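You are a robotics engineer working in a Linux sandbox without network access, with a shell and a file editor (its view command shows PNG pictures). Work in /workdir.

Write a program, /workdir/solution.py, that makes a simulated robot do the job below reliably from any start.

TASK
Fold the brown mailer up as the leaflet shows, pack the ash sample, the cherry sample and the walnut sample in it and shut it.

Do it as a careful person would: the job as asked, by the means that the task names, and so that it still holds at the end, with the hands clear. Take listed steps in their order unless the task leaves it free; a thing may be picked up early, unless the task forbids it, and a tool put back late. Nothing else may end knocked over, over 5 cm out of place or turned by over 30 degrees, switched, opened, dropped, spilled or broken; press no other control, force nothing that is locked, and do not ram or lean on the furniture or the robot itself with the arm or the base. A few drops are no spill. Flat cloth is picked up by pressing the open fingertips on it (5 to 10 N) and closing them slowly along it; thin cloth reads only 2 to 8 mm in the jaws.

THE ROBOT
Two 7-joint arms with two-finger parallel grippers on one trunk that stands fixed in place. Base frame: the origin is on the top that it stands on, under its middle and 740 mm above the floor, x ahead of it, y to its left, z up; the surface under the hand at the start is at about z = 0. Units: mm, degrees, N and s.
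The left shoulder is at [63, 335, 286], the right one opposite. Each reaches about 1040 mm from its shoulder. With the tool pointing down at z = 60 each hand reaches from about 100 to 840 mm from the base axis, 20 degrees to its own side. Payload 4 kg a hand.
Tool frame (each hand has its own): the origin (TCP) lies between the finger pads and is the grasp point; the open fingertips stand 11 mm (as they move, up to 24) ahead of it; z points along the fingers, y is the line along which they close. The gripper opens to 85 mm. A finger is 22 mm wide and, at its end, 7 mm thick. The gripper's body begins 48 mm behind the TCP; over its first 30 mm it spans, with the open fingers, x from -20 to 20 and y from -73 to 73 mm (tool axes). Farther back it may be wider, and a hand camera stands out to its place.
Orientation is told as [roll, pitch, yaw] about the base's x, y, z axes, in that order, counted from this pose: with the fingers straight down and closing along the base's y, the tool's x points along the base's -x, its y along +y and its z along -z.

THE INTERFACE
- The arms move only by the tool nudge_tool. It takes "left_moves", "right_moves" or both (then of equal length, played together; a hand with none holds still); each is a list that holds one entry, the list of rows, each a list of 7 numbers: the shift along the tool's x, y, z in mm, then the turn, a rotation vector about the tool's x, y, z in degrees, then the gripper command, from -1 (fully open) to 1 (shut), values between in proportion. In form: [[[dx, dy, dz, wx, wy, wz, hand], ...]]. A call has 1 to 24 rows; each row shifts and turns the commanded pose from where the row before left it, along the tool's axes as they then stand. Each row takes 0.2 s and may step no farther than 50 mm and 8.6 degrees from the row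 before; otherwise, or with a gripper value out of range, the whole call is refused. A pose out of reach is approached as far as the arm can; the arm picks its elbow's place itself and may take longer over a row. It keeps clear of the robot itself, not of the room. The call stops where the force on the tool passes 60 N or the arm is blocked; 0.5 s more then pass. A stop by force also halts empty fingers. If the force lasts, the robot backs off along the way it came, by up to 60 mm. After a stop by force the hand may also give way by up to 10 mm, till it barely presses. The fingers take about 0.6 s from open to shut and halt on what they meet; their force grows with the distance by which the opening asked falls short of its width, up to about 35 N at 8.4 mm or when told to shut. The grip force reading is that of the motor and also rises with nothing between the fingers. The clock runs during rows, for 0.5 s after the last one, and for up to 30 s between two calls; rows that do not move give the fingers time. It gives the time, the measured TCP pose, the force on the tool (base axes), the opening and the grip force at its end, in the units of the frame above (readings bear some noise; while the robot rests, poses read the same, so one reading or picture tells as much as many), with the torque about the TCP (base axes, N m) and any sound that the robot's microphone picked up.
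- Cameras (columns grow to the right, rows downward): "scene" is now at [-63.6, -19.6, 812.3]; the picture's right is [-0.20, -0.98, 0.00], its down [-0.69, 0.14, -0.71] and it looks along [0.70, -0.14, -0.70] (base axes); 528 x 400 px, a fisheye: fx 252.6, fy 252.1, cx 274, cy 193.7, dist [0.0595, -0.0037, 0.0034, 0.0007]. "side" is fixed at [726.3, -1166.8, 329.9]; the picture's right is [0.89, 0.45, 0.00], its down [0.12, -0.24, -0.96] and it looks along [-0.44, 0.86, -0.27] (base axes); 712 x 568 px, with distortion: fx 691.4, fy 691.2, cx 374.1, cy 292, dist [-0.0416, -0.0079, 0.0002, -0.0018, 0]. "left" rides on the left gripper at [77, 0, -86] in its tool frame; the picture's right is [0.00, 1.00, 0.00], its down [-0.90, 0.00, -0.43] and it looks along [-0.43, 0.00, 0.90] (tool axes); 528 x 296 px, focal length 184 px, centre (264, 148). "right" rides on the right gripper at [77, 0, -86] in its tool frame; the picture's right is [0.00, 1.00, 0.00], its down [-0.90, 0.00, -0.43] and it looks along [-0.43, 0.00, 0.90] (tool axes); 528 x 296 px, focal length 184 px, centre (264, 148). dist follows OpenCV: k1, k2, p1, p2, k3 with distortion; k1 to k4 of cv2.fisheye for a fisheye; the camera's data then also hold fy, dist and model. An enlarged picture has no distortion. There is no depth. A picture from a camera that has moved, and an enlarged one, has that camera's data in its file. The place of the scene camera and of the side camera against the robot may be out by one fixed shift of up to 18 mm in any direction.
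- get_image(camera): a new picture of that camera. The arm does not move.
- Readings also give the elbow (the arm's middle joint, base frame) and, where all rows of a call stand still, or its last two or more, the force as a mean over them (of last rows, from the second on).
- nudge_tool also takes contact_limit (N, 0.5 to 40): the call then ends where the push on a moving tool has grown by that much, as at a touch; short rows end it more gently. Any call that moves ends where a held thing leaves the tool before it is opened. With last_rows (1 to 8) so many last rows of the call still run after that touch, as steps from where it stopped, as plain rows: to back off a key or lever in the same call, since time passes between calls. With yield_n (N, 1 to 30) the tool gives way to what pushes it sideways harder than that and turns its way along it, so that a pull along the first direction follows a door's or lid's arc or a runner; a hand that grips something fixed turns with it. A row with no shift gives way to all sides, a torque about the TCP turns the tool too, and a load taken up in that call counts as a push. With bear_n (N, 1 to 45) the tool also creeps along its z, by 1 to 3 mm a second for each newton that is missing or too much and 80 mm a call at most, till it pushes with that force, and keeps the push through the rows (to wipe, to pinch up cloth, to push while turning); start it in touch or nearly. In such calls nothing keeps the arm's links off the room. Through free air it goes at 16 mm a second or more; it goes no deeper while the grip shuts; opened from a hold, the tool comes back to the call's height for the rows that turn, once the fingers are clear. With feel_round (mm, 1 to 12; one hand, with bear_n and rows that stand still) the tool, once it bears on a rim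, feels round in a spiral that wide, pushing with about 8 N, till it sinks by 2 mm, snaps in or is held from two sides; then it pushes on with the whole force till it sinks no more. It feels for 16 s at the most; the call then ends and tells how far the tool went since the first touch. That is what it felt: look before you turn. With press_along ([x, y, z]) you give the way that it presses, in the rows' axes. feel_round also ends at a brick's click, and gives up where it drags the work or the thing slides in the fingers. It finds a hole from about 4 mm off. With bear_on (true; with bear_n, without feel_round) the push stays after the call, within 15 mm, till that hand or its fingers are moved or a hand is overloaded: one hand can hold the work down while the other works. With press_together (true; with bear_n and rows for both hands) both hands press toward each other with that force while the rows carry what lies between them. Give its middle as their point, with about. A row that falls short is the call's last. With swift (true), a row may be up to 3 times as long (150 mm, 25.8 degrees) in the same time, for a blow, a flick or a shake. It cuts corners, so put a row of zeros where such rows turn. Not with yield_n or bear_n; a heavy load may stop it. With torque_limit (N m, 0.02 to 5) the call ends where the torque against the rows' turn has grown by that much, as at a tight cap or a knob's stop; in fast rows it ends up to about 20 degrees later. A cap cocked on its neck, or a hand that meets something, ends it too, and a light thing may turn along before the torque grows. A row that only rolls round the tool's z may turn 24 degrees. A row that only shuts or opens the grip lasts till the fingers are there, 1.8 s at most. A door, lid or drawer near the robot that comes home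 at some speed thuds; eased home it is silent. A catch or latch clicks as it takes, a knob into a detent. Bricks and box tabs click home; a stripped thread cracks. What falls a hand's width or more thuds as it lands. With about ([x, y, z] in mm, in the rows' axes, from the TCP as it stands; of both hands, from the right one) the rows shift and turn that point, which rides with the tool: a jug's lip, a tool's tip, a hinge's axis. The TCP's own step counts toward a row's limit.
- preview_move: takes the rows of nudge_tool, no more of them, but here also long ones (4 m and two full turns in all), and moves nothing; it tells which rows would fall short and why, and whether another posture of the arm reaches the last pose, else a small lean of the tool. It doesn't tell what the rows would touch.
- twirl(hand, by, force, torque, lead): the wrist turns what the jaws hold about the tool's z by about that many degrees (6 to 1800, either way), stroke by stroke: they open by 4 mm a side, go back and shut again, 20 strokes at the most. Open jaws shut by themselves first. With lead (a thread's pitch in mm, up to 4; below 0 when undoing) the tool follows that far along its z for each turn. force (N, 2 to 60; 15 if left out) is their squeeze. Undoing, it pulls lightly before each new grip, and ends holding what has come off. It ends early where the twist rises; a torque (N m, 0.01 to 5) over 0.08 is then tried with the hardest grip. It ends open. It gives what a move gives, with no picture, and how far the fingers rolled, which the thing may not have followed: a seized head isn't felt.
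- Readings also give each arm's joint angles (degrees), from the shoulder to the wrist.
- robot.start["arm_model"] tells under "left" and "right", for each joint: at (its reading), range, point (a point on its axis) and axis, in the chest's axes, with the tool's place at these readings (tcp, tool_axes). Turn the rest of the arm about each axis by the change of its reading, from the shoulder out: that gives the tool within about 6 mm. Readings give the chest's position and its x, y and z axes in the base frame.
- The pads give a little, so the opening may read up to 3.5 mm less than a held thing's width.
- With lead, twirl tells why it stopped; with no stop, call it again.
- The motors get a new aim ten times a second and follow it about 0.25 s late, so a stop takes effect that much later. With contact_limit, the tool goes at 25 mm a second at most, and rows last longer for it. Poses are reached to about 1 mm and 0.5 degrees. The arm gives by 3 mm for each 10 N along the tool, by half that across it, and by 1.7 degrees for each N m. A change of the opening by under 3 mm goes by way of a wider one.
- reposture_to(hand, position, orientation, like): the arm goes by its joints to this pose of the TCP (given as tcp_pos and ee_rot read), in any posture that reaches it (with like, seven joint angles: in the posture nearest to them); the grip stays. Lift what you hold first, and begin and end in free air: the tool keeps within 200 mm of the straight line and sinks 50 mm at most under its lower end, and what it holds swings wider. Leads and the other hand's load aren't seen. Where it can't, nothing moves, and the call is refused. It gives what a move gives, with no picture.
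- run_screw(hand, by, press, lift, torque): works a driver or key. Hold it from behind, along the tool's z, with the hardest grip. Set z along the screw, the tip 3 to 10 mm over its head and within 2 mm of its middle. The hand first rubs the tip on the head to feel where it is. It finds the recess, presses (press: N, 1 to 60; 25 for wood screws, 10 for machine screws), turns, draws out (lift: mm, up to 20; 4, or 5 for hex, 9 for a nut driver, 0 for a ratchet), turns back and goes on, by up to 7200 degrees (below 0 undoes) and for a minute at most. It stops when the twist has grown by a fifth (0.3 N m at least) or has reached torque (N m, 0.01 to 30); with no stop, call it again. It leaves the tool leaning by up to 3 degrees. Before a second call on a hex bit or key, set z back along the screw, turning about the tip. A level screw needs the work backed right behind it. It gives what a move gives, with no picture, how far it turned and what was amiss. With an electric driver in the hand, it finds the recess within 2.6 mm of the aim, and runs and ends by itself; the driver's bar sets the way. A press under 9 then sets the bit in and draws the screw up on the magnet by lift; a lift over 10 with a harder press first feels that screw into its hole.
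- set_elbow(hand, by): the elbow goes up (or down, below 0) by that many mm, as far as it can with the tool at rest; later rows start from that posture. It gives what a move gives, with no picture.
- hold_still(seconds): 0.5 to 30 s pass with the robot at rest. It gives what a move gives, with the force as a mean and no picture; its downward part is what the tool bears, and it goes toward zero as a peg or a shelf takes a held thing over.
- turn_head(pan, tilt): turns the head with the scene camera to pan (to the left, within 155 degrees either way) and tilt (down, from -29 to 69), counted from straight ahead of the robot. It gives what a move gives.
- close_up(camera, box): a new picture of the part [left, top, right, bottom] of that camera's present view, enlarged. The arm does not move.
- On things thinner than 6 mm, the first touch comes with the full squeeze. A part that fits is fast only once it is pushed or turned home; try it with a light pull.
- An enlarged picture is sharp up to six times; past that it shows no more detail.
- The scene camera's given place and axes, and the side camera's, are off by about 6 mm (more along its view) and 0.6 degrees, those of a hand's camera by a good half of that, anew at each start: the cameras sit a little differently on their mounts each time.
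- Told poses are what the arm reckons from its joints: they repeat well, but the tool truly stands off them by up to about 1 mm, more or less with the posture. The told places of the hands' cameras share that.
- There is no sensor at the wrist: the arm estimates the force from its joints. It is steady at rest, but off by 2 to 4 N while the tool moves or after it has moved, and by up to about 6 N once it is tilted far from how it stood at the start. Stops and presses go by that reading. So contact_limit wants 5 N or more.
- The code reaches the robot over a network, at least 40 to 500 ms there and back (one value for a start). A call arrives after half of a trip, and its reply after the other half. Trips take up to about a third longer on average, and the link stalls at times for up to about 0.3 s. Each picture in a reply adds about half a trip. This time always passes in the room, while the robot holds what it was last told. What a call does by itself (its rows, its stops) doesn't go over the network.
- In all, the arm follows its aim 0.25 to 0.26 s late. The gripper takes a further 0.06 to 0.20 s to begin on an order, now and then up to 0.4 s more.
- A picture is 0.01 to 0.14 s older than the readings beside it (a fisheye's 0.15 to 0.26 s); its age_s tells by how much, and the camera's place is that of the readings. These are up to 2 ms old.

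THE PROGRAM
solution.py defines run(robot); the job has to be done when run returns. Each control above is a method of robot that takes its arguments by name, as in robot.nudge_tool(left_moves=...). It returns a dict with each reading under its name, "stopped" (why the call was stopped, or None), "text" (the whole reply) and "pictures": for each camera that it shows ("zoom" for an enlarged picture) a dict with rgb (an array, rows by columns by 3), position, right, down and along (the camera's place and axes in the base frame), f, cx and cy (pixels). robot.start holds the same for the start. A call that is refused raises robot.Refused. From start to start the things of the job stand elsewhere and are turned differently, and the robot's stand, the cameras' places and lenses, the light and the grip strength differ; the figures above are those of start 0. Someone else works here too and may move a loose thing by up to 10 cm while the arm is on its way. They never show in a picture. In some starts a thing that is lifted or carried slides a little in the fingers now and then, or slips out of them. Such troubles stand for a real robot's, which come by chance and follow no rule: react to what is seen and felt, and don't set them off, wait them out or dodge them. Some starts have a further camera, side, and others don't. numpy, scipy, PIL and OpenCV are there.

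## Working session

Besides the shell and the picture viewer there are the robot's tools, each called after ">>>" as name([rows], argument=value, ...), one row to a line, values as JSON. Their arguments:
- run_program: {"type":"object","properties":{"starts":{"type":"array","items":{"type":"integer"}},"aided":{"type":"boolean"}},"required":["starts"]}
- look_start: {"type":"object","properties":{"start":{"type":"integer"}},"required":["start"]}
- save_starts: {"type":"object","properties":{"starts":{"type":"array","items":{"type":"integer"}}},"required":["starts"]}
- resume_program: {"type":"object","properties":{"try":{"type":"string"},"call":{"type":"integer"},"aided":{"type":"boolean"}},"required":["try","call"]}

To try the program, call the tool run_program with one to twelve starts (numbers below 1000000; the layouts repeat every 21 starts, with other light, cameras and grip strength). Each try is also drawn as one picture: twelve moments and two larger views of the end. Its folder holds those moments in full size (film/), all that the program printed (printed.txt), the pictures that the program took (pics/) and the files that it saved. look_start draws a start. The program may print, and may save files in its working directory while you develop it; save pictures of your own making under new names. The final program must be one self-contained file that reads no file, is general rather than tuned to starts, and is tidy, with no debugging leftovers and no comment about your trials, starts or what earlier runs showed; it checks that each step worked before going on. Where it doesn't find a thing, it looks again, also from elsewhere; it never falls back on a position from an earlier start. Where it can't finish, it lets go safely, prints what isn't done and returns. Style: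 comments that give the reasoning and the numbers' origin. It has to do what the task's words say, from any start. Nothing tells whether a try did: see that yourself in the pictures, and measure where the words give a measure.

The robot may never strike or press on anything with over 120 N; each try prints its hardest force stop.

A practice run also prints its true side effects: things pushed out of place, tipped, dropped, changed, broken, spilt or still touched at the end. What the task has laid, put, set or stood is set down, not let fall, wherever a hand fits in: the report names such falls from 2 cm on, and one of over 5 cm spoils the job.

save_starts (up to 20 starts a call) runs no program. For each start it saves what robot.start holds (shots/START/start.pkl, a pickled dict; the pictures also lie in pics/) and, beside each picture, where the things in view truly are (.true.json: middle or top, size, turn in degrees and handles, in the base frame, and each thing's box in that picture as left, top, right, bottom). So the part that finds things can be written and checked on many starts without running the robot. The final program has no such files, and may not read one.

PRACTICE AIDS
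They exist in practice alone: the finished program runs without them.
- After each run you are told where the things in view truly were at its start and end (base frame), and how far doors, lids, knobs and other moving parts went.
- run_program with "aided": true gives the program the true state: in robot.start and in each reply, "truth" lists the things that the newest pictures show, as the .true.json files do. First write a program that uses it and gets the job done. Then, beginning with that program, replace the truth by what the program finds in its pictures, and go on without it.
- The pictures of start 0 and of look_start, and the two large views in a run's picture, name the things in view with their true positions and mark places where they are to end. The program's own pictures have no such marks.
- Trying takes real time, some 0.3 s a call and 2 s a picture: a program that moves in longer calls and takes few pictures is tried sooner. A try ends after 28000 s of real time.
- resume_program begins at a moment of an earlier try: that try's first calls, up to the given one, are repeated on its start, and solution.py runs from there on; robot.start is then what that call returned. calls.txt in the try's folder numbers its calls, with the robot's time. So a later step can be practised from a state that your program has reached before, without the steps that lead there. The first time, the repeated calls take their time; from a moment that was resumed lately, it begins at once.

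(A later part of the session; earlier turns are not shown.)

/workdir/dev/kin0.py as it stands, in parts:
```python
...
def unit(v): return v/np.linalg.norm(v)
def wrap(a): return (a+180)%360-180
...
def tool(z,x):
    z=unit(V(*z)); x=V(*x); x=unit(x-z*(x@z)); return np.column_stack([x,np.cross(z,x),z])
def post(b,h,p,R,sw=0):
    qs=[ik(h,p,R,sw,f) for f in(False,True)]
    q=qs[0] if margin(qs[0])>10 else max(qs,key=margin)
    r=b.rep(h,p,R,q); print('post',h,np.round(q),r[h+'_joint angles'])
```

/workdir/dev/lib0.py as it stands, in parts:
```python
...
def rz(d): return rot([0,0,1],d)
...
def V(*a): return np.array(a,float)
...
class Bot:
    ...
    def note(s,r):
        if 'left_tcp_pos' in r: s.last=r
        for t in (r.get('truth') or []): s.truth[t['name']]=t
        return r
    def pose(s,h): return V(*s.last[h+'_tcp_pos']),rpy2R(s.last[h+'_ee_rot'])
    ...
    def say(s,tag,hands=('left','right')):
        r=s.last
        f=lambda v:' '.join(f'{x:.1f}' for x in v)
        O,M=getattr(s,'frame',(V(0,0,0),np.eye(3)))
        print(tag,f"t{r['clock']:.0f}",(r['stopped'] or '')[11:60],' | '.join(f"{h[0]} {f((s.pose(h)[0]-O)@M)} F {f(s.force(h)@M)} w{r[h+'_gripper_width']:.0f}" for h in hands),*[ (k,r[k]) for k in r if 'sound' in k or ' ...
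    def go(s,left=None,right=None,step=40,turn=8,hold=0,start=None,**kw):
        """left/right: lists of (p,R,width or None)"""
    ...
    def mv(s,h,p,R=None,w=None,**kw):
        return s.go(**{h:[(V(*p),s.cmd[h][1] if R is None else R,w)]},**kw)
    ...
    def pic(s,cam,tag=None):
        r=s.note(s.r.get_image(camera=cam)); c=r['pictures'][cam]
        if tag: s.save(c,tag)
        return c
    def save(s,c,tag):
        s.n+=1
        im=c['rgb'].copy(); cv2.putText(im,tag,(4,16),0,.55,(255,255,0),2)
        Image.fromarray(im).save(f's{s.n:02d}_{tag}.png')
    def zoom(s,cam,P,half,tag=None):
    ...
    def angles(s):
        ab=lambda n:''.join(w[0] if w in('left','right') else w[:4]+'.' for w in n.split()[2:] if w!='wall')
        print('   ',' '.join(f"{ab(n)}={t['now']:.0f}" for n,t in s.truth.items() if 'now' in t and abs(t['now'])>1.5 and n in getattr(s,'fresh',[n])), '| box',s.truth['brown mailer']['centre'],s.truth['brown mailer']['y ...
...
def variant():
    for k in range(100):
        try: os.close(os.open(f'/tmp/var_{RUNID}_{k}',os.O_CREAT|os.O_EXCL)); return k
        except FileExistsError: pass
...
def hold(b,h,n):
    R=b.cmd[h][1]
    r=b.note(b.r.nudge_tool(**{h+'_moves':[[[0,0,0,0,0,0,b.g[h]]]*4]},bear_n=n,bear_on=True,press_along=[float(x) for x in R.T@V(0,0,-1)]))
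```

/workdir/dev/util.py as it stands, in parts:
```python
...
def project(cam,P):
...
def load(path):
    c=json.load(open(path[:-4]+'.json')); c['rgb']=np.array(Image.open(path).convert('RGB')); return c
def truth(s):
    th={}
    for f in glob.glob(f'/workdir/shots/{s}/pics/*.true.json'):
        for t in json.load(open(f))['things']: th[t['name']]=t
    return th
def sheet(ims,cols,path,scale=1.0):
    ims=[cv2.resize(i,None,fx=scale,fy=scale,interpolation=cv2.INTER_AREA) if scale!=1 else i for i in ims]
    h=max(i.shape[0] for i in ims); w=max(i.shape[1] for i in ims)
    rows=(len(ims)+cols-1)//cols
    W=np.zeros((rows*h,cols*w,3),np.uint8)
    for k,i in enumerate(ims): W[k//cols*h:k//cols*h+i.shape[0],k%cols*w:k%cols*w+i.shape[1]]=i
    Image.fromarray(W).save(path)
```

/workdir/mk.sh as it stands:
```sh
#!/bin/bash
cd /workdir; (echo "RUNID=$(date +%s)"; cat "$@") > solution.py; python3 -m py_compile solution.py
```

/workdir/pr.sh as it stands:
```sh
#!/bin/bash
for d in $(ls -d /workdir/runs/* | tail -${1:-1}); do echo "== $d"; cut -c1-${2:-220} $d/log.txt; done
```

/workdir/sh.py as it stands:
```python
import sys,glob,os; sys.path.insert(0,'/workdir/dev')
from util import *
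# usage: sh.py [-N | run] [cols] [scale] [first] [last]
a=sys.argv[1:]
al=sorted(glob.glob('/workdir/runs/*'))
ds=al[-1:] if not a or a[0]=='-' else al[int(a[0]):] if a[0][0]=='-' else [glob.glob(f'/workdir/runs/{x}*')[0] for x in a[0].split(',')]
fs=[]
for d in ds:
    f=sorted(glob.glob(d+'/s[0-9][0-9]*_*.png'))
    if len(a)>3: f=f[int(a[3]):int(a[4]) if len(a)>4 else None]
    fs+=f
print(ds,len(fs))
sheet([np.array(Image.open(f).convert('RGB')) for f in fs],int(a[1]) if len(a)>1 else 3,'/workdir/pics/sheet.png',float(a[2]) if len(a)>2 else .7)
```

>>> run_program(starts=[4,25], aided=true)

```text
start 4: the program ran to its end; ended at 47 s after 25 calls; force stops 1, the hardest at 69 N; side effects: sample box is still touched; picture: runs/006_start4/film.png
truly, at the start (base frame, mm): brown mailer middle [315.0, -347.0, 2.0], turned 89.0 degrees; ash sample middle [493.0, -685.0, 8.0], turned -119.0 degrees; brown mailer inside top [311.0, -347.0, 3.0], turned 89.0 degrees; cherry sample middle [687.0, -565.0, 8.0], turned 4.0 degrees; walnut sample middle [568.0, -421.0, 8.0], turned 159.0 degrees; brown mailer left front ear middle [407.0, -476.0, 2.0], turned to -0.0 degrees (shut 90.0, open 0.0); brown mailer front wall middle [411.0, -349.0, 2.0], turned to 0.0 degrees (shut 90.0, open 0.0); brown mailer left outer wall middle [313.0, -485.0, 2.0], turned to 0.0 degrees (shut 90.0, open 0.0); brown mailer left wall top middle [312.0, -523.0, 2.0], turned to 0.0 degrees (shut 90.0, open 0.0); brown mailer left inner wall middle [311.0, -560.0, 2.0], turned to 0.0 degrees (shut 90.0, open 0.0); leaflet middle [581.0, -117.0, 133.0], turned -43.0 degrees; brown mailer right inner wall middle [319.0, -134.0, 2.0], turned to 0.0 degrees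 (shut 90.0, open 0.0); brown mailer left back ear middle [218.0, -473.0, 2.0], turned to 0.0 degrees (shut 90.0, open 0.0); brown mailer right wall top middle [319.0, -171.0, 2.0], turned to 0.0 degrees (shut 90.0, open 0.0); brown mailer right front ear middle [412.0, -221.0, 2.0], turned to -0.0 degrees (shut 90.0, open 0.0); brown mailer back wall middle [219.0, -345.0, 2.0], turned to -0.0 degrees (shut 90.0, open 0.0)
truly, at the end (base frame, mm): brown mailer middle [311.0, -352.0, 2.0], turned 87.0 degrees; ash sample middle [493.0, -685.0, 8.0], turned -119.0 degrees; brown mailer inside top [307.0, -352.0, 3.0], turned 87.0 degrees; cherry sample middle [687.0, -565.0, 8.0], turned 4.0 degrees; walnut sample middle [568.0, -421.0, 8.0], turned 159.0 degrees; brown mailer right outer wall middle [320.0, -214.0, 2.0], turned to 0.2 degrees (shut 90.0, open 0.0); brown mailer back wall middle [215.0, -346.0, 2.0], turned to 0.0 degrees (shut 90.0, open 0.0); brown mailer front wall middle [397.0, -357.0, 26.0], turned to 45.0 degrees (shut 90.0, open 0.0); brown mailer right back ear middle [224.0, -219.0, 2.0], turned to 0.0 degrees (shut 90.0, open 0.0); brown mailer right wall top middle [322.0, -177.0, 2.0], turned to -0.0 degrees (shut 90.0, open 0.0); brown mailer right front ear middle [404.0, -230.0, 25.0], turned to 0.0 degrees (shut 90.0, open 0.0); brown mailer left front ear middle [388.0, -485.0, 25.0], turned to -0.0 degrees (shut 90.0, open 0.0); brown mailer right inner wall middle [324.0, -139.0, 2.0], turned to -0.0 degrees (shut 90.0, open 0.0); brown mailer lid middle [121.0, -341.0, 2.0], turned to -0.0 degrees (shut 90.0, open 0.0); brown mailer right lid wing middle [128.0, -223.0, 2.0], turned to 0.0 degrees (shut 90.0, open 0.0); brown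 mailer left outer wall middle [303.0, -490.0, 2.0], turned to 0.2 degrees (shut 90.0, open 0.0)
truly, parts that move: brown mailer left front ear turns from 90 (shut) to 0 (open) degrees: -0 at the start, -0 to -0 on the way, -0 at the end; brown mailer front wall turns from 90 (shut) to 0 (open) degrees: 0 at the start, 0 to 56.5 on the way, 45 at the end; brown mailer left outer wall turns from 90 (shut) to 0 (open) degrees: 0 at the start, 0 to 0.3 on the way, 0.2 at the end; brown mailer left wall top turns from 90 (shut) to 0 (open) degrees: 0 at the start, 0 to 0 on the way, -0 at the end; brown mailer left inner wall turns from 90 (shut) to 0 (open) degrees: 0 at the start, 0 to 0 on the way, 0 at the end; brown mailer right inner wall turns from 90 (shut) to 0 (open) degrees: 0 at the start, 0 to 0 on the way, -0 at the end; brown mailer left back ear turns from 90 (shut) to 0 (open) degrees: 0 at the start, 0 to 0 on the way, 0 at the end; brown mailer right wall top turns from 90 (shut) to 0 (open) degrees: 0 at the start, 0 to 0 on the way, -0 at the end

start 25: the program ran to its end; ended at 46 s after 25 calls; force stops 0; side effects: sample box is still touched; picture: runs/006_start25/film.png
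truly, at the start (base frame, mm): brown mailer middle [315.0, -347.0, 2.0], turned 89.0 degrees; ash sample middle [493.0, -685.0, 8.0], turned -119.0 degrees; brown mailer inside top [311.0, -347.0, 3.0], turned 89.0 degrees; cherry sample middle [687.0, -565.0, 8.0], turned 4.0 degrees; walnut sample middle [568.0, -421.0, 8.0], turned 159.0 degrees; brown mailer left front ear middle [408.0, -476.0, 2.0], turned to -0.0 degrees (shut 90.0, open 0.0); leaflet middle [581.0, -116.0, 133.0], turned -43.0 degrees; brown mailer left outer wall middle [313.0, -485.0, 2.0], turned to 0.0 degrees (shut 90.0, open 0.0); brown mailer left wall top middle [312.0, -523.0, 2.0], turned to 0.0 degrees (shut 90.0, open 0.0); brown mailer front wall middle [411.0, -349.0, 2.0], turned to 0.0 degrees (shut 90.0, open 0.0); brown mailer left inner wall middle [311.0, -560.0, 2.0], turned to 0.0 degrees (shut 90.0, open 0.0); brown mailer right inner wall middle [319.0, -134.0, 2.0], turned to 0.0 degrees (shut 90.0, open 0.0); brown mailer right wall top middle [319.0, -171.0, 2.0], turned to 0.0 degrees (shut 90.0, open 0.0); brown mailer left back ear middle [218.0, -473.0, 2.0], turned to 0.0 degrees (shut 90.0, open 0.0); brown mailer right outer wall middle [318.0, -209.0, 2.0], turned to 0.0 degrees (shut 90.0, open 0.0); brown mailer right front ear middle [412.0, -221.0, 2.0], turned to -0.0 degrees (shut 90.0, open 0.0)
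truly, at the end (base frame, mm): brown mailer middle [315.0, -349.0, 2.0], turned 89.0 degrees; ash sample middle [493.0, -685.0, 8.0], turned -119.0 degrees; brown mailer inside top [311.0, -349.0, 3.0], turned 89.0 degrees; cherry sample middle [687.0, -565.0, 8.0], turned 4.0 degrees; walnut sample middle [568.0, -421.0, 8.0], turned 159.0 degrees; brown mailer right outer wall middle [319.0, -211.0, 2.0], turned to 0.0 degrees (shut 90.0, open 0.0); brown mailer back wall middle [219.0, -346.0, 2.0], turned to 0.0 degrees (shut 90.0, open 0.0); brown mailer front wall middle [411.0, -351.0, 2.0], turned to 0.0 degrees (shut 90.0, open 0.0); brown mailer right back ear middle [224.0, -219.0, 2.0], turned to 0.0 degrees (shut 90.0, open 0.0); brown mailer right wall top middle [320.0, -173.0, 2.0], turned to -0.0 degrees (shut 90.0, open 0.0); brown mailer left front ear middle [407.0, -478.0, 2.0], turned to 0.0 degrees (shut 90.0, open 0.0); brown mailer right front ear middle [413.0, -223.0, 2.0], turned to 0.0 degrees (shut 90.0, open 0.0); brown mailer right inner wall middle [320.0, -136.0, 2.0], turned to -0.0 degrees (shut 90.0, open 0.0); brown mailer lid middle [125.0, -344.0, 2.0], turned to -0.0 degrees (shut 90.0, open 0.0); brown mailer right lid wing middle [127.0, -226.0, 2.0], turned to 0.0 degrees (shut 90.0, open 0.0); brown mailer left outer wall middle [312.0, -487.0, 2.0], turned to 0.0 degrees (shut 90.0, open 0.0)
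truly, parts that move: brown mailer left front ear turns from 90 (shut) to 0 (open) degrees: -0 at the start, -0 to -0 on the way, 0 at the end; brown mailer left outer wall turns from 90 (shut) to 0 (open) degrees: 0 at the start, 0 to 0 on the way, 0 at the end; brown mailer left wall top turns from 90 (shut) to 0 (open) degrees: 0 at the start, 0 to 0 on the way, -0 at the end; brown mailer front wall turns from 90 (shut) to 0 (open) degrees: 0 at the start, 0 to 8.7 on the way, 0 at the end; brown mailer left inner wall turns from 90 (shut) to 0 (open) degrees: 0 at the start, 0 to 0 on the way, 0 at the end; brown mailer right inner wall turns from 90 (shut) to 0 (open) degrees: 0 at the start, 0 to 0 on the way, -0 at the end; brown mailer right wall top turns from 90 (shut) to 0 (open) degrees: 0 at the start, 0 to 0 on the way, -0 at the end; brown mailer left back ear turns from 90 (shut) to 0 (open) degrees: 0 at the start, 0 to 0 on the way, 0 at the end
```

```bash
cd /workdir; python3 sh.py -2 4 .5; ./pr.sh 2
```

```text
['/workdir/runs/006_start25', '/workdir/runs/006_start4'] 16
== /workdir/runs/006_start25
variant 0 /workdir/runs/006_start25 1798052965.9048746
post right [ -8.  20.   0. 103.   0.  57.   7.] [-7.7, 20.2, 1.1, 102.8, -0.3, 57.0, 7.7]
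post left [ 62.  30.   0.  77. -23.  44.  42.] [60.1, 30.4, -3.3, 77.1, -20.2, 43.6, 39.5]
hold t22  l 49.5 19.9 28.0 F 11.4 6.9 28.8 w0 | r -39.7 -149.5 40.2 F -1.6 1.1 1.1 w0
edge t24  l 49.1 19.9 28.0 F 12.0 6.8 30.1 w0 | r -40.2 -140.7 24.9 F -0.8 -6.6 -0.1 w0
arc2 t25  l 49.0 19.9 28.0 F 12.0 6.7 29.9 w0 | r -40.2 -140.5 26.8 F -1.9 -6.3 -0.9 w0
    fron.=2 | box [315.0, -348.0, 2.0] 89.0 0
arc5 t28  l 48.8 20.0 28.1 F 11.9 6.6 29.9 w0 | r -40.7 -140.4 29.5 F -1.7 -5.4 -2.1 w0
    fron.=5 | box [315.0, -348.0, 2.0] 89.0 0
arc10 t30  l 48.7 20.0 28.1 F 11.4 6.5 29.6 w0 | r -40.4 -139.9 34.9 F -2.3 -4.4 -0.3 w0
    fron.=9 | box [315.0, -348.0, 2.0] 89.0 0
arc25 t32  l 48.5 19.9 28.1 F 11.1 6.4 29.4 w0 | r -39.8 -130.2 51.9 F -1.2 0.1 -0.2 w0
     | box [315.0, -348.0, 2.0] 89.0 0
90 t36  l 48.3 19.8 28.1 F 10.8 6.6 29.1 w0 | r -39.8 -74.3 87.4 F -0.7 -0.3 1.0 w0
     | box [315.0, -348.0, 2.0] 89.0 0
     | box [315.0, -348.0, 2.0] 89.0 0
150 t43  l 48.0 19.6 28.2 F 9.8 6.4 28.8 w0 | r -39.2 -30.0 50.4 F -1.3 -0.7 0.2 w0
     | box [315.0, -349.0, 2.0] 89.0 0
     | box [315.0, -349.0, 2.0] 89.0 0
1798053060.3706028
== /workdir/runs/006_start4
variant 1 /workdir/runs/006_start4 1798052968.3465242
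post right [ -8.  20.   0. 103.   0.  57.   7.] [-7.7, 20.1, 1.1, 103.0, -0.4, 56.9, 8.0]
post left [ 62.  30.   0.  77. -23.  44.  42.] [61.6, 30.2, -0.9, 77.3, -22.1, 43.9, 40.8]
hold t22  l 48.6 19.8 27.9 F 10.2 2.9 28.1 w0 | r -40.0 -149.6 39.8 F -0.7 -0.6 -0.8 w0
edge t24  l 47.7 20.0 27.9 F 8.4 3.3 28.9 w0 | r -41.4 -140.2 25.6 F -1.6 -11.3 -0.1 w0
arc2 t26  l 47.6 20.2 27.9 F 8.0 3.8 29.1 w0 | r -41.8 -139.7 27.5 F -4.0 -10.2 -0.8 w0
    fron.=3 | box [315.0, -350.0, 2.0] 88.0 0
arc5 t29  l 47.5 20.2 27.9 F 7.9 3.6 29.1 w0 | r -42.2 -139.8 30.6 F -3.2 -10.1 -1.1 w0
    fron.=5 | box [315.0, -350.0, 2.0] 88.0 0
arc10 t31  l 47.5 20.2 27.9 F 8.0 3.8 29.1 w0 | r -42.0 -138.7 36.2 F -4.7 -10.8 -1.7 w0
    fron.=10 | box [315.0, -350.0, 2.0] 88.0 0
arc25 t34  l 47.4 20.3 27.9 F 7.9 3.6 29.0 w0 | r -41.9 -133.7 53.2 F -3.3 -11.4 -1.5 w0
    fron.=25 | box [315.0, -350.0, 2.0] 88.0 0
90 t38  l 47.3 20.2 27.9 F 7.9 4.2 29.3 w0 | r -39.7 -74.2 87.0 F -0.1 -0.4 -1.0 w0
    fron.=6 | box [315.0, -350.0, 2.0] 88.0 0
    fron.=6 | box [315.0, -350.0, 2.0] 88.0 0
150 t44 row 17 (right hand): the force on the tool passed l 46.8 21.6 28.4 F -0.3 -0.1 0.1 w0 | r -39.1 -50.6 90.4 F -0.5 -1.0 0.5 w0
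    fron.=56 | box [311.0, -352.0, 2.0] 87.0 0
    fron.=45 | box [311.0, -352.0, 2.0] 87.0 0
1798053065.9554434
```

View /workdir/pics/sheet.png

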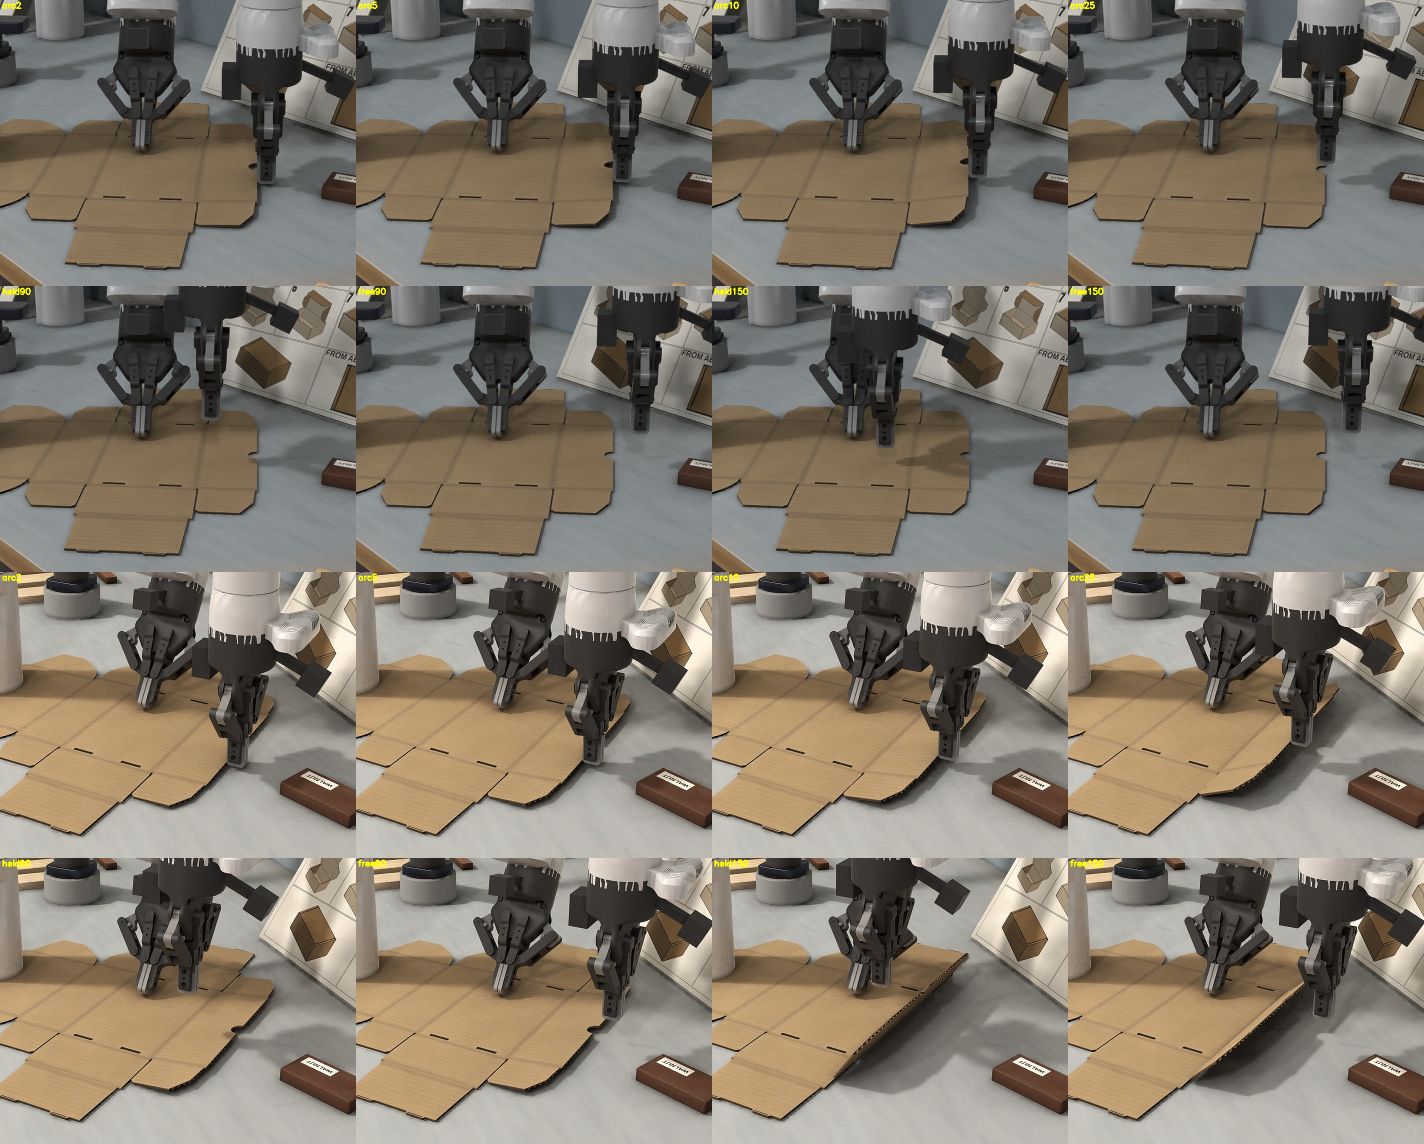

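```bash
cd /workdir
cat > dev/prim0.py <<'E'
Z=V(0,0,1)
TIP=23.8
def st(s,t): return V(s+t,s-t,0)/2**.5
def cosd(a): return np.cos(np.radians(a))
def sind(a): return np.sin(np.radians(a))
class Box:
    def __init__(s,c,yaw): s.c=V(c[0],c[1],0); s.yaw=yaw; s.M=rz(yaw); s.U,s.W=s.M.T[:2]
    def __call__(s,u,v,z=0): return s.c+s.M@V(u,v,z)
    def d(s,u,v,z=0): return s.M@V(u,v,z)
def truebox(b):
    t=b.truth['brown mailer']; B=Box(t['centre'],t['yaw'])
    # finer yaw and place from every flat part in view
    b.frame=(B.c,B.M); return B
def look(b,B,tag,at=(0,0,50),half=260,cam='side'):
    b.zoom(cam,B(*at),half,tag); b.angles()
def sync(b,h): b.cmd[h]=b.pose(h)
def corner(R,d):
    """offset from the TCP of the shut fingertips' lower edge that leads in direction d"""
    a=R.T@d
    return R@(V(11*np.sign(a[0]),0,TIP) if abs(a[0])>abs(a[1]) else V(0,7*np.sign(a[1]),TIP))
def press(b,h,P,R,n=30):
    low=min((R@V(x,y,TIP))[2] for x in(-11,11) for y in(-7,7))
    c=R@V(0,0,TIP); p=V(P[0]-c[0],P[1]-c[1],P[2]-low)
    b.mv(h,p+6*Z,R); b.mv(h,p-4*Z,contact_limit=6); hold(b,h,n)
def unpress(b,h,up=25):
    sync(b,h); b.mv(h,b.cmd[h][0]+up*Z); sync(b,h)
def drag(b,h,B0,B1,uv,R):
    p=B0(*uv,14)
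    b.mv(h,p+8*Z,R,85); b.mv(h,p-6*Z,contact_limit=6); b.say('touch')
    b.note(b.r.nudge_tool(**{h+'_moves':[[[0,0,0,0,0,0,-1]]*3]},bear_n=10)); b.say('bear')
    z=b.cmd[h][0][2]; dy=wrap(B1.yaw-B0.yaw); way=[]
    for k in np.linspace(0,1,9)[1:]:
        Bk=Box(B0.c+(B1.c-B0.c)*k,B0.yaw+dy*k); way.append((Bk(*uv,z),rz(dy*k)@R))
    b.go(**{h:way},step=15,turn=4,bear_n=10); b.say('dragged')
    unpress(b,h,40)
def lift(b,h,H,out,L,R,upto=40,pre=8):
    """H: point on the crease; out: flat direction of the panel"""
    c=corner(R,-out); at=lambda r,z:H*V(1,1,0)+out*r+z*Z-c
    b.mv(h,at(L+8,8),R); b.mv(h,at(L+8,-3),contact_limit=6)
    z0=(b.pose(h)[0]+c)[2]; b.say(f'table {z0:.1f}',[h])
    b.mv(h,at(L+8,z0+.3)); b.mv(h,at(L-pre,z0),step=3); b.say('edge',[h])
    b.go(**{h:[(at((L-pre)*cosd(a),z0+(L-pre*a/upto)*sind(a)),R) for a in np.linspace(0,upto,9)[1:]]}); b.say('lifted',[h])
    b.mv(h,at((L+6)*cosd(upto-15)+4,L*sind(upto)-10))
    return at
E
cat > dev/e3.py <<'E'
def run(robot):
    b=Bot(robot); k=variant()
    B0=truebox(b); B1=Box(st(45,455),140)
    R=tool(-Z,-B0.U)
    post(b,'right',B0(-138,0,200),R)
    drag(b,'right',B0,B1,(-138,0),R)
    look(b,B1,'dragged'); B=truebox(b); U,W=B.U,B.W
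    R=tool(-Z,-U)
    for i,(u,v) in enumerate([(-130,0),(-100,220)]):
        b.mv('right',B(u-10,v,170),R)
        b.save(b.pic('right'),f'top{i}')
        b.note(robot.close_up(camera='right',box=[132,20,396,200]))
        b.note(robot.close_up(camera='right',box=[132,100,396,280]))
    RL=tool(-Z*cosd(35)-U*sind(35),-U)
    RR=tool(-Z,-U)
    b.mv('right',B(-40,-140,120),RR,0)
    b.mv('left',b.pose('left')[0]*V(1,1,0)+V(0,0,340),None,0)
    post(b,'left',B(50,20,300),RL)
    press(b,'left',B(45,20,3),RL); b.say('hold')
    at=lift(b,'right',B(-40,-61.5),-W,68.5,RR); look(b,B,'lifted')
    b.go(right=[(at(75,12),RR),(at(58,14),RR),(at(50,24),RR),(at(42,33),RR),(at(30,42),RR),(at(15,47),RR),(at(1.5,48),RR)],step=8); b.say('90'); look(b,B,'held90')
    b.mv('right',at(50,48)); look(b,B,'free90')
    for a in(105,120):
        b.mv('right',at(1.5+48/np.tan(np.radians(a)),48),step=10); b.say(f'{a}'); look(b,B,f'held{a}')
        b.mv('right',at(40,48)); look(b,B,f'free{a}')
    b.note(robot.hold_still(seconds=20)); look(b,B,'20s')
E
./mk.sh dev/lib0.py dev/kin0.py dev/prim0.py dev/e3.py
```

```text
(no output)
```

>>> run_program(starts=[17], aided=true)

```text
start 17: the program crashed; ended at 28 s after 18 calls; force stops 0; side effects: none; picture: runs/007_start17/film.png
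truly, at the start (base frame, mm): brown mailer middle [282.0, -366.0, 2.0], turned -170.0 degrees; ash sample middle [453.0, -730.0, 8.0], turned 83.0 degrees; brown mailer inside top [282.0, -370.0, 3.0], turned -170.0 degrees; cherry sample middle [518.0, -658.0, 8.0], turned 145.0 degrees; walnut sample middle [663.0, -526.0, 8.0], turned -173.0 degrees; leaflet middle [531.0, -78.0, 133.0], turned -41.0 degrees; brown mailer left lid wing middle [432.0, -532.0, 2.0], turned to 0.0 degrees (shut 90.0, open 0.0); brown mailer left front ear middle [390.0, -249.0, 2.0], turned to -0.0 degrees (shut 90.0, open 0.0); brown mailer lid middle [316.0, -553.0, 2.0], turned to 0.0 degrees (shut 90.0, open 0.0); brown mailer left back ear middle [424.0, -436.0, 2.0], turned to 0.0 degrees (shut 90.0, open 0.0); brown mailer tuck flap middle [333.0, -642.0, 2.0], turned to -0.0 degrees (shut 90.0, open 0.0); brown mailer back wall middle [299.0, -460.0, 2.0], turned to -0.0 degrees (shut 90.0, open 0.0); brown mailer front wall middle [264.0, -272.0, 2.0], turned to 0.0 degrees (shut 90.0, open 0.0); brown mailer left outer wall middle [417.0, -341.0, 2.0], turned to 0.0 degrees (shut 90.0, open 0.0); brown mailer right lid wing middle [200.0, -575.0, 2.0], turned to 0.0 degrees (shut 90.0, open 0.0); brown mailer left wall top middle [455.0, -334.0, 2.0], turned to 0.0 degrees (shut 90.0, open 0.0)
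truly, at the end (base frame, mm): brown mailer middle [316.0, -338.0, 2.0], turned 171.0 degrees; ash sample middle [453.0, -730.0, 8.0], turned 83.0 degrees; brown mailer inside top [316.0, -342.0, 3.0], turned 171.0 degrees; cherry sample middle [518.0, -658.0, 8.0], turned 145.0 degrees; walnut sample middle [663.0, -526.0, 8.0], turned -173.0 degrees; brown mailer front wall middle [332.0, -243.0, 2.0], turned to 0.1 degrees (shut 90.0, open 0.0); brown mailer left front ear middle [457.0, -265.0, 2.0], turned to 0.1 degrees (shut 90.0, open 0.0); leaflet middle [531.0, -78.0, 133.0], turned -41.0 degrees; brown mailer left outer wall middle [452.0, -360.0, 2.0], turned to -0.0 degrees (shut 90.0, open 0.0); brown mailer right front ear middle [206.0, -224.0, 2.0], turned to 0.0 degrees (shut 90.0, open 0.0); brown mailer left wall top middle [490.0, -366.0, 2.0], turned to 0.0 degrees (shut 90.0, open 0.0); brown mailer left inner wall middle [527.0, -372.0, 2.0], turned to 0.1 degrees (shut 90.0, open 0.0); brown mailer right outer wall middle [180.0, -315.0, 2.0], turned to -0.0 degrees (shut 90.0, open 0.0); brown mailer back wall middle [301.0, -433.0, 2.0], turned to -0.0 degrees (shut 90.0, open 0.0); brown mailer left back ear middle [427.0, -452.0, 2.0], turned to 0.1 degrees (shut 90.0, open 0.0); brown mailer right wall top middle [143.0, -309.0, 2.0], turned to 0.0 degrees (shut 90.0, open 0.0)
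truly, parts that move: brown mailer left lid wing turns from 90 (shut) to 0 (open) degrees: 0 at the start, 0 to 0 on the way, 0 at the end; brown mailer left front ear turns from 90 (shut) to 0 (open) degrees: -0 at the start, -0 to 0.1 on the way, 0.1 at the end; brown mailer lid turns from 90 (shut) to 0 (open) degrees: 0 at the start, 0 to 0 on the way, 0 at the end; brown mailer left back ear turns from 90 (shut) to 0 (open) degrees: 0 at the start, 0 to 0.1 on the way, 0.1 at the end; brown mailer tuck flap turns from 90 (shut) to 0 (open) degrees: -0 at the start, -0 to -0 on the way, -0 at the end; brown mailer back wall turns from 90 (shut) to 0 (open) degrees: -0 at the start, -0 to -0 on the way, -0 at the end; brown mailer front wall turns from 90 (shut) to 0 (open) degrees: 0 at the start, 0 to 0.1 on the way, 0.1 at the end; brown mailer left outer wall turns from 90 (shut) to 0 (open) degrees: 0 at the start, 0 to 0 on the way, -0 at the end
Traceback (most recent call last):
  File "solution.py", line 216, in run
    post(b,'left',B(50,20,300),RL)
    ~~~~^^^^^^^^^^^^^^^^^^^^^^^^^^
  File "solution.py", line 154, in post
    r=b.rep(h,p,R,q); print('post',h,np.round(q),r[h+'_joint angles'])
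  File "solution.py", line 77, in rep
    return s.note(s.r.reposture_to(hand=h,position=[float(x) for x in p],orientation=R2rpy(R),**kw))
                  ~~~~~~~~~~~~~~~~^^^^^^^^^^^^^^^^^^^^^^^^^^^^^^^^^^^^^^^^^^^^^^^^^^^^^^^^^^^^^^^^^
Refused: it found no way there; nothing moved
```

```bash
cd /workdir; python3 sh.py - 4 .6; ./pr.sh
```

```text
['/workdir/runs/007_start17'] 3
== /workdir/runs/007_start17
post right [ -2.  14.  -0. 112.   0.  54.  12.] [-2.4, 14.3, -0.7, 111.5, 0.5, 54.2, 11.2]
touch t12 row 1 (right hand): the force on the tool changed l -147.5 -305.3 254.9 F 0.6 -0.5 0.7 w85 | r -138.3 0.1 13.2 F -0.9 -0.3 1.2 w85
bear t13  l -147.5 -305.3 255.0 F 0.7 -0.4 0.6 w85 | r -138.3 0.1 12.9 F 0.5 -0.7 10.0 w86
dragged t17  l -147.5 -305.3 255.0 F 0.2 -0.1 0.3 w85 | r -174.2 41.5 12.3 F -1.2 -4.0 10.1 w87
     | box [316.0, -338.0, 2.0] 171.0 0
```

View /workdir/pics/sheet.png

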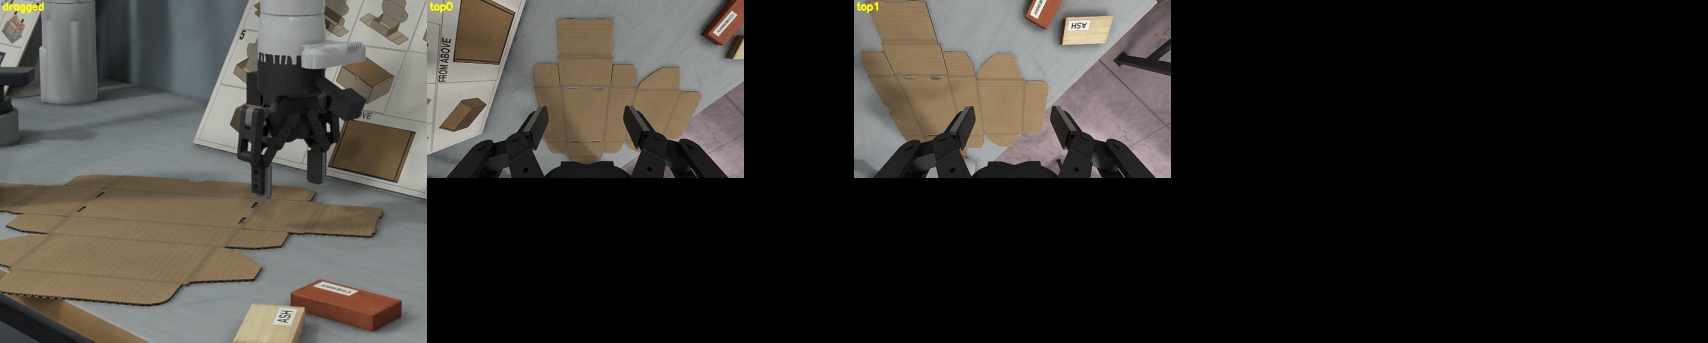

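```bash
cd /workdir; ls runs/007_start17/pics; python3 - <<'E'
import sys; sys.path.insert(0,'/workdir/dev')
from util import *
a=np.radians(170.7); U=np.array([np.cos(a),np.sin(a),0]); W=np.array([-U[1],U[0],0]); C=np.array([316,-338,3.])
fs=sorted(glob.glob('runs/007_start17/pics/*zoom.png'))[1:]
ims=[]
for f,(u0,u1,v0,v1) in ((fs[0],(-270,-40,-150,150)),(fs[2],(-190,40,40,340))):
    c=load(f); res=.3
    uu,vv=np.meshgrid(np.arange(u0,u1,res),np.arange(v1,v0,-res))
    x,y=project(c,C+uu[...,None]*U+vv[...,None]*W)
    im=cv2.remap(c['rgb'],(x-.5).astype('f'),(y-.5).astype('f'),cv2.INTER_CUBIC)
    for u in range(u0,u1,10):
        for v in range(v0,v1,10): cv2.circle(im,(int((u-u0)/res),int((v1-v)/res)),2 if u%50==0 and v%50==0 else 0,(0,0,255),-1)
    for u in range(u0,u1,10):
        if u%50==0: cv2.putText(im,str(u),(int((u-u0)/res)-15,15),0,.5,(255,0,0),1)
    for v in range(v0,v1,10):
        if v%50==0: cv2.putText(im,str(v),(0,int((v1-v)/res)+5),0,.5,(255,0,0),1)
    ims.append(im)
sheet(ims,2,'pics/outline.png')
E
```

```text
000_left.json
000_left.png
000_right.json
000_right.png
000_scene.json
000_scene.png
000_side.json
000_side.png
009_zoom.json
009_zoom.png
011_right.json
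011_right.png
012_zoom.json
012_zoom.png
013_zoom.json
013_zoom.png
016_right.json
016_right.png
017_zoom.json
017_zoom.png
018_zoom.json
018_zoom.png
```

View /workdir/pics/outline.png

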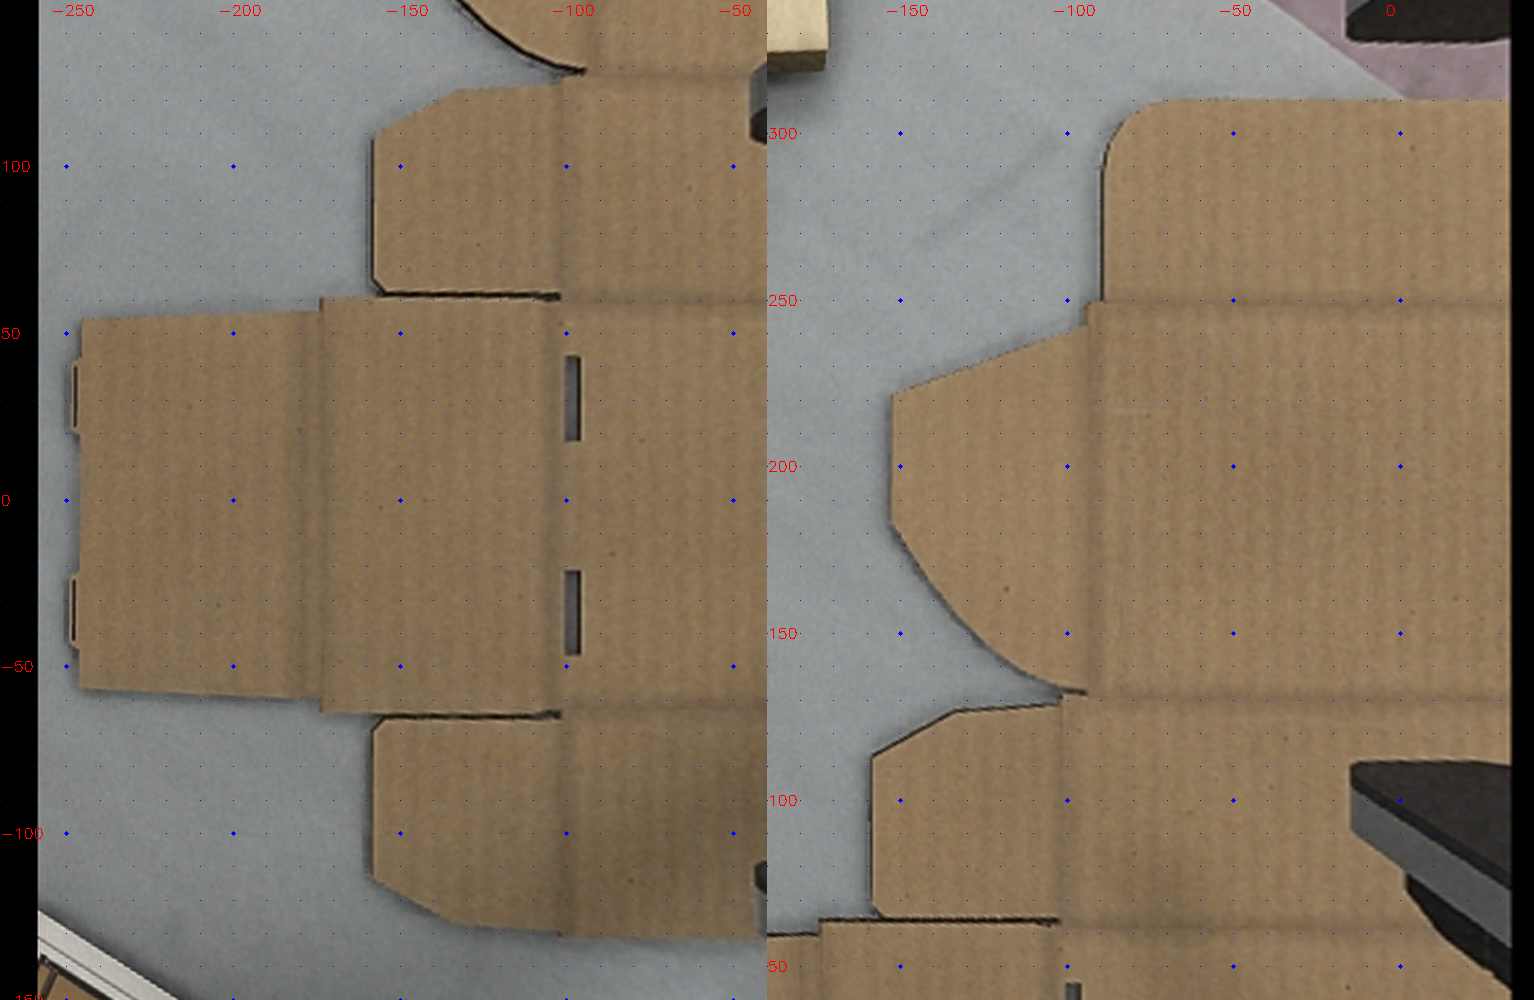

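```bash
cd /workdir
cat >> dev/prim0.py <<'E'
def lean(d,t,cam):
    return tool(-Z*cosd(t)-unit(V(*d))*sind(t),cam)
def tipat(P,R):
    low=min((R@V(x,y,TIP))[2] for x in(-11,11) for y in(-7,7))
    c=R@V(0,0,TIP); return V(P[0]-c[0],P[1]-c[1],P[2]-low)
def drag2(b,B0,B1,uv,R):
    at=lambda B,z:{h:[(tipat(B(*uv[h],z),R[h]),R[h],0)] for h in uv}
    b.go(**at(B0,20)); b.go(**at(B0,-2),step=8); b.say('pressed')
    dy=wrap(B1.yaw-B0.yaw); way={h:[] for h in uv}
    for k in np.linspace(0,1,9)[1:]:
        for h,w in at(Box(B0.c+(B1.c-B0.c)*k,B0.yaw+dy*k),-2).items(): way[h]+=w
    b.go(**way,step=15); b.say('dragged')
    b.go(**at(B1,30))
E
cat > dev/e3.py <<'E'
def run(robot):
    b=Bot(robot); k=variant()
    B0=truebox(b); B1=Box(st(45,455),140); U,W=B1.U,B1.W
    RL=lean(V(-.3,1,0),25,-V(-.3,1,0)); RR=tool(-Z,-U)
    post(b,'right',B0(-213,0,200),RR)
    post(b,'left',V(230,-30,300),RL)
    b.go(left=[(B0(0,0,150),RL,0)],right=[(B0(-213,0,100),RR,0)])
    drag2(b,B0,B1,{'left':(0,0),'right':(-213,0)},{'left':RL,'right':RR})
    look(b,B1,'dragged'); B=truebox(b); U,W=B.U,B.W
    RL=lean(U,35,-U)
    b.go(left=[(B(50,20,60),RL)],right=[(B(-40,-140,80),RR)])
    press(b,'left',B(45,20,3),RL); b.say('hold')
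    at=lift(b,'right',B(-40,-61.5),-W,68.5,RR); look(b,B,'lifted')
    b.go(right=[(at(75,12),RR),(at(58,14),RR),(at(50,24),RR),(at(42,33),RR),(at(30,42),RR),(at(15,47),RR),(at(1.5,48),RR)],step=8); b.say('90'); look(b,B,'held90')
    b.mv('right',at(50,48)); look(b,B,'free90')
    for a in(105,120):
        b.mv('right',at(1.5+48/np.tan(np.radians(a)),48),step=10); b.say(f'{a}'); look(b,B,f'held{a}')
        b.mv('right',at(40,48)); look(b,B,f'free{a}')
    b.note(robot.hold_still(seconds=20)); look(b,B,'20s')
E
./mk.sh dev/lib0.py dev/kin0.py dev/prim0.py dev/e3.py
```

```text
(no output)
```

>>> run_program(starts=[17], aided=true)

```text
start 17: the program ran to its end; ended at 70 s after 33 calls; force stops 0; side effects: sample box right front ear is still touched; picture: runs/008_start17/film.png
truly, at the start (base frame, mm): brown mailer middle [282.0, -366.0, 2.0], turned -170.0 degrees; ash sample middle [453.0, -730.0, 8.0], turned 83.0 degrees; brown mailer inside top [282.0, -370.0, 3.0], turned -170.0 degrees; cherry sample middle [518.0, -658.0, 8.0], turned 145.0 degrees; walnut sample middle [663.0, -526.0, 8.0], turned -173.0 degrees; leaflet middle [531.0, -78.0, 133.0], turned -41.0 degrees; brown mailer left lid wing middle [432.0, -532.0, 2.0], turned to 0.0 degrees (shut 90.0, open 0.0); brown mailer left front ear middle [390.0, -249.0, 2.0], turned to -0.0 degrees (shut 90.0, open 0.0); brown mailer lid middle [316.0, -553.0, 2.0], turned to 0.0 degrees (shut 90.0, open 0.0); brown mailer left back ear middle [424.0, -436.0, 2.0], turned to 0.0 degrees (shut 90.0, open 0.0); brown mailer tuck flap middle [333.0, -642.0, 2.0], turned to -0.0 degrees (shut 90.0, open 0.0); brown mailer back wall middle [299.0, -460.0, 2.0],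 turned to -0.0 degrees (shut 90.0, open 0.0); brown mailer front wall middle [264.0, -272.0, 2.0], turned to 0.0 degrees (shut 90.0, open 0.0); brown mailer left outer wall middle [417.0, -341.0, 2.0], turned to 0.0 degrees (shut 90.0, open 0.0); brown mailer right lid wing middle [200.0, -575.0, 2.0], turned to 0.0 degrees (shut 90.0, open 0.0); brown mailer left wall top middle [455.0, -334.0, 2.0], turned to 0.0 degrees (shut 90.0, open 0.0)
truly, at the end (base frame, mm): brown mailer middle [290.0, -399.0, 2.0], turned -180.0 degrees; ash sample middle [453.0, -730.0, 8.0], turned 83.0 degrees; brown mailer inside top [290.0, -403.0, 3.0], turned -180.0 degrees; cherry sample middle [518.0, -658.0, 8.0], turned 145.0 degrees; walnut sample middle [663.0, -526.0, 8.0], turned -173.0 degrees; brown mailer right front ear middle [162.0, -306.0, 2.0], turned to -0.2 degrees (shut 90.0, open 0.0); brown mailer front wall middle [289.0, -304.0, 2.0], turned to -0.3 degrees (shut 90.0, open 0.0); brown mailer left front ear middle [417.0, -304.0, 2.0], turned to 0.0 degrees (shut 90.0, open 0.0); brown mailer right outer wall middle [152.0, -400.0, 2.0], turned to 0.0 degrees (shut 90.0, open 0.0); brown mailer right wall top middle [114.0, -401.0, 2.0], turned to -0.0 degrees (shut 90.0, open 0.0); brown mailer right inner wall middle [77.0, -401.0, 2.0], turned to -0.0 degrees (shut 90.0, open 0.0); brown mailer left outer wall middle [428.0, -398.0, 2.0], turned to 0.0 degrees (shut 90.0, open 0.0); brown mailer left wall top middle [466.0, -398.0, 2.0], turned to -0.1 degrees (shut 90.0, open 0.0); brown mailer left inner wall middle [503.0, -398.0, 2.0], turned to 0.1 degrees (shut 90.0, open 0.0); brown mailer right back ear middle [163.0, -495.0, 2.0], turned to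 0.0 degrees (shut 90.0, open 0.0); brown mailer back wall middle [291.0, -496.0, 2.0], turned to 0.1 degrees (shut 90.0, open 0.0)
truly, parts that move: brown mailer left lid wing turns from 90 (shut) to 0 (open) degrees: 0 at the start, 0 to 0 on the way, 0 at the end; brown mailer left front ear turns from 90 (shut) to 0 (open) degrees: -0 at the start, -0 to -0 on the way, 0 at the end; brown mailer lid turns from 90 (shut) to 0 (open) degrees: 0 at the start, 0 to 0 on the way, 0 at the end; brown mailer left back ear turns from 90 (shut) to 0 (open) degrees: 0 at the start, 0 to 0 on the way, 0 at the end; brown mailer tuck flap turns from 90 (shut) to 0 (open) degrees: -0 at the start, -0 to -0 on the way, -0 at the end; brown mailer back wall turns from 90 (shut) to 0 (open) degrees: -0 at the start, -0 to 0.1 on the way, 0.1 at the end; brown mailer front wall turns from 90 (shut) to 0 (open) degrees: 0 at the start, -0.3 to 0 on the way, -0.3 at the end; brown mailer left outer wall turns from 90 (shut) to 0 (open) degrees: 0 at the start, 0 to 0 on the way, 0 at the end
```

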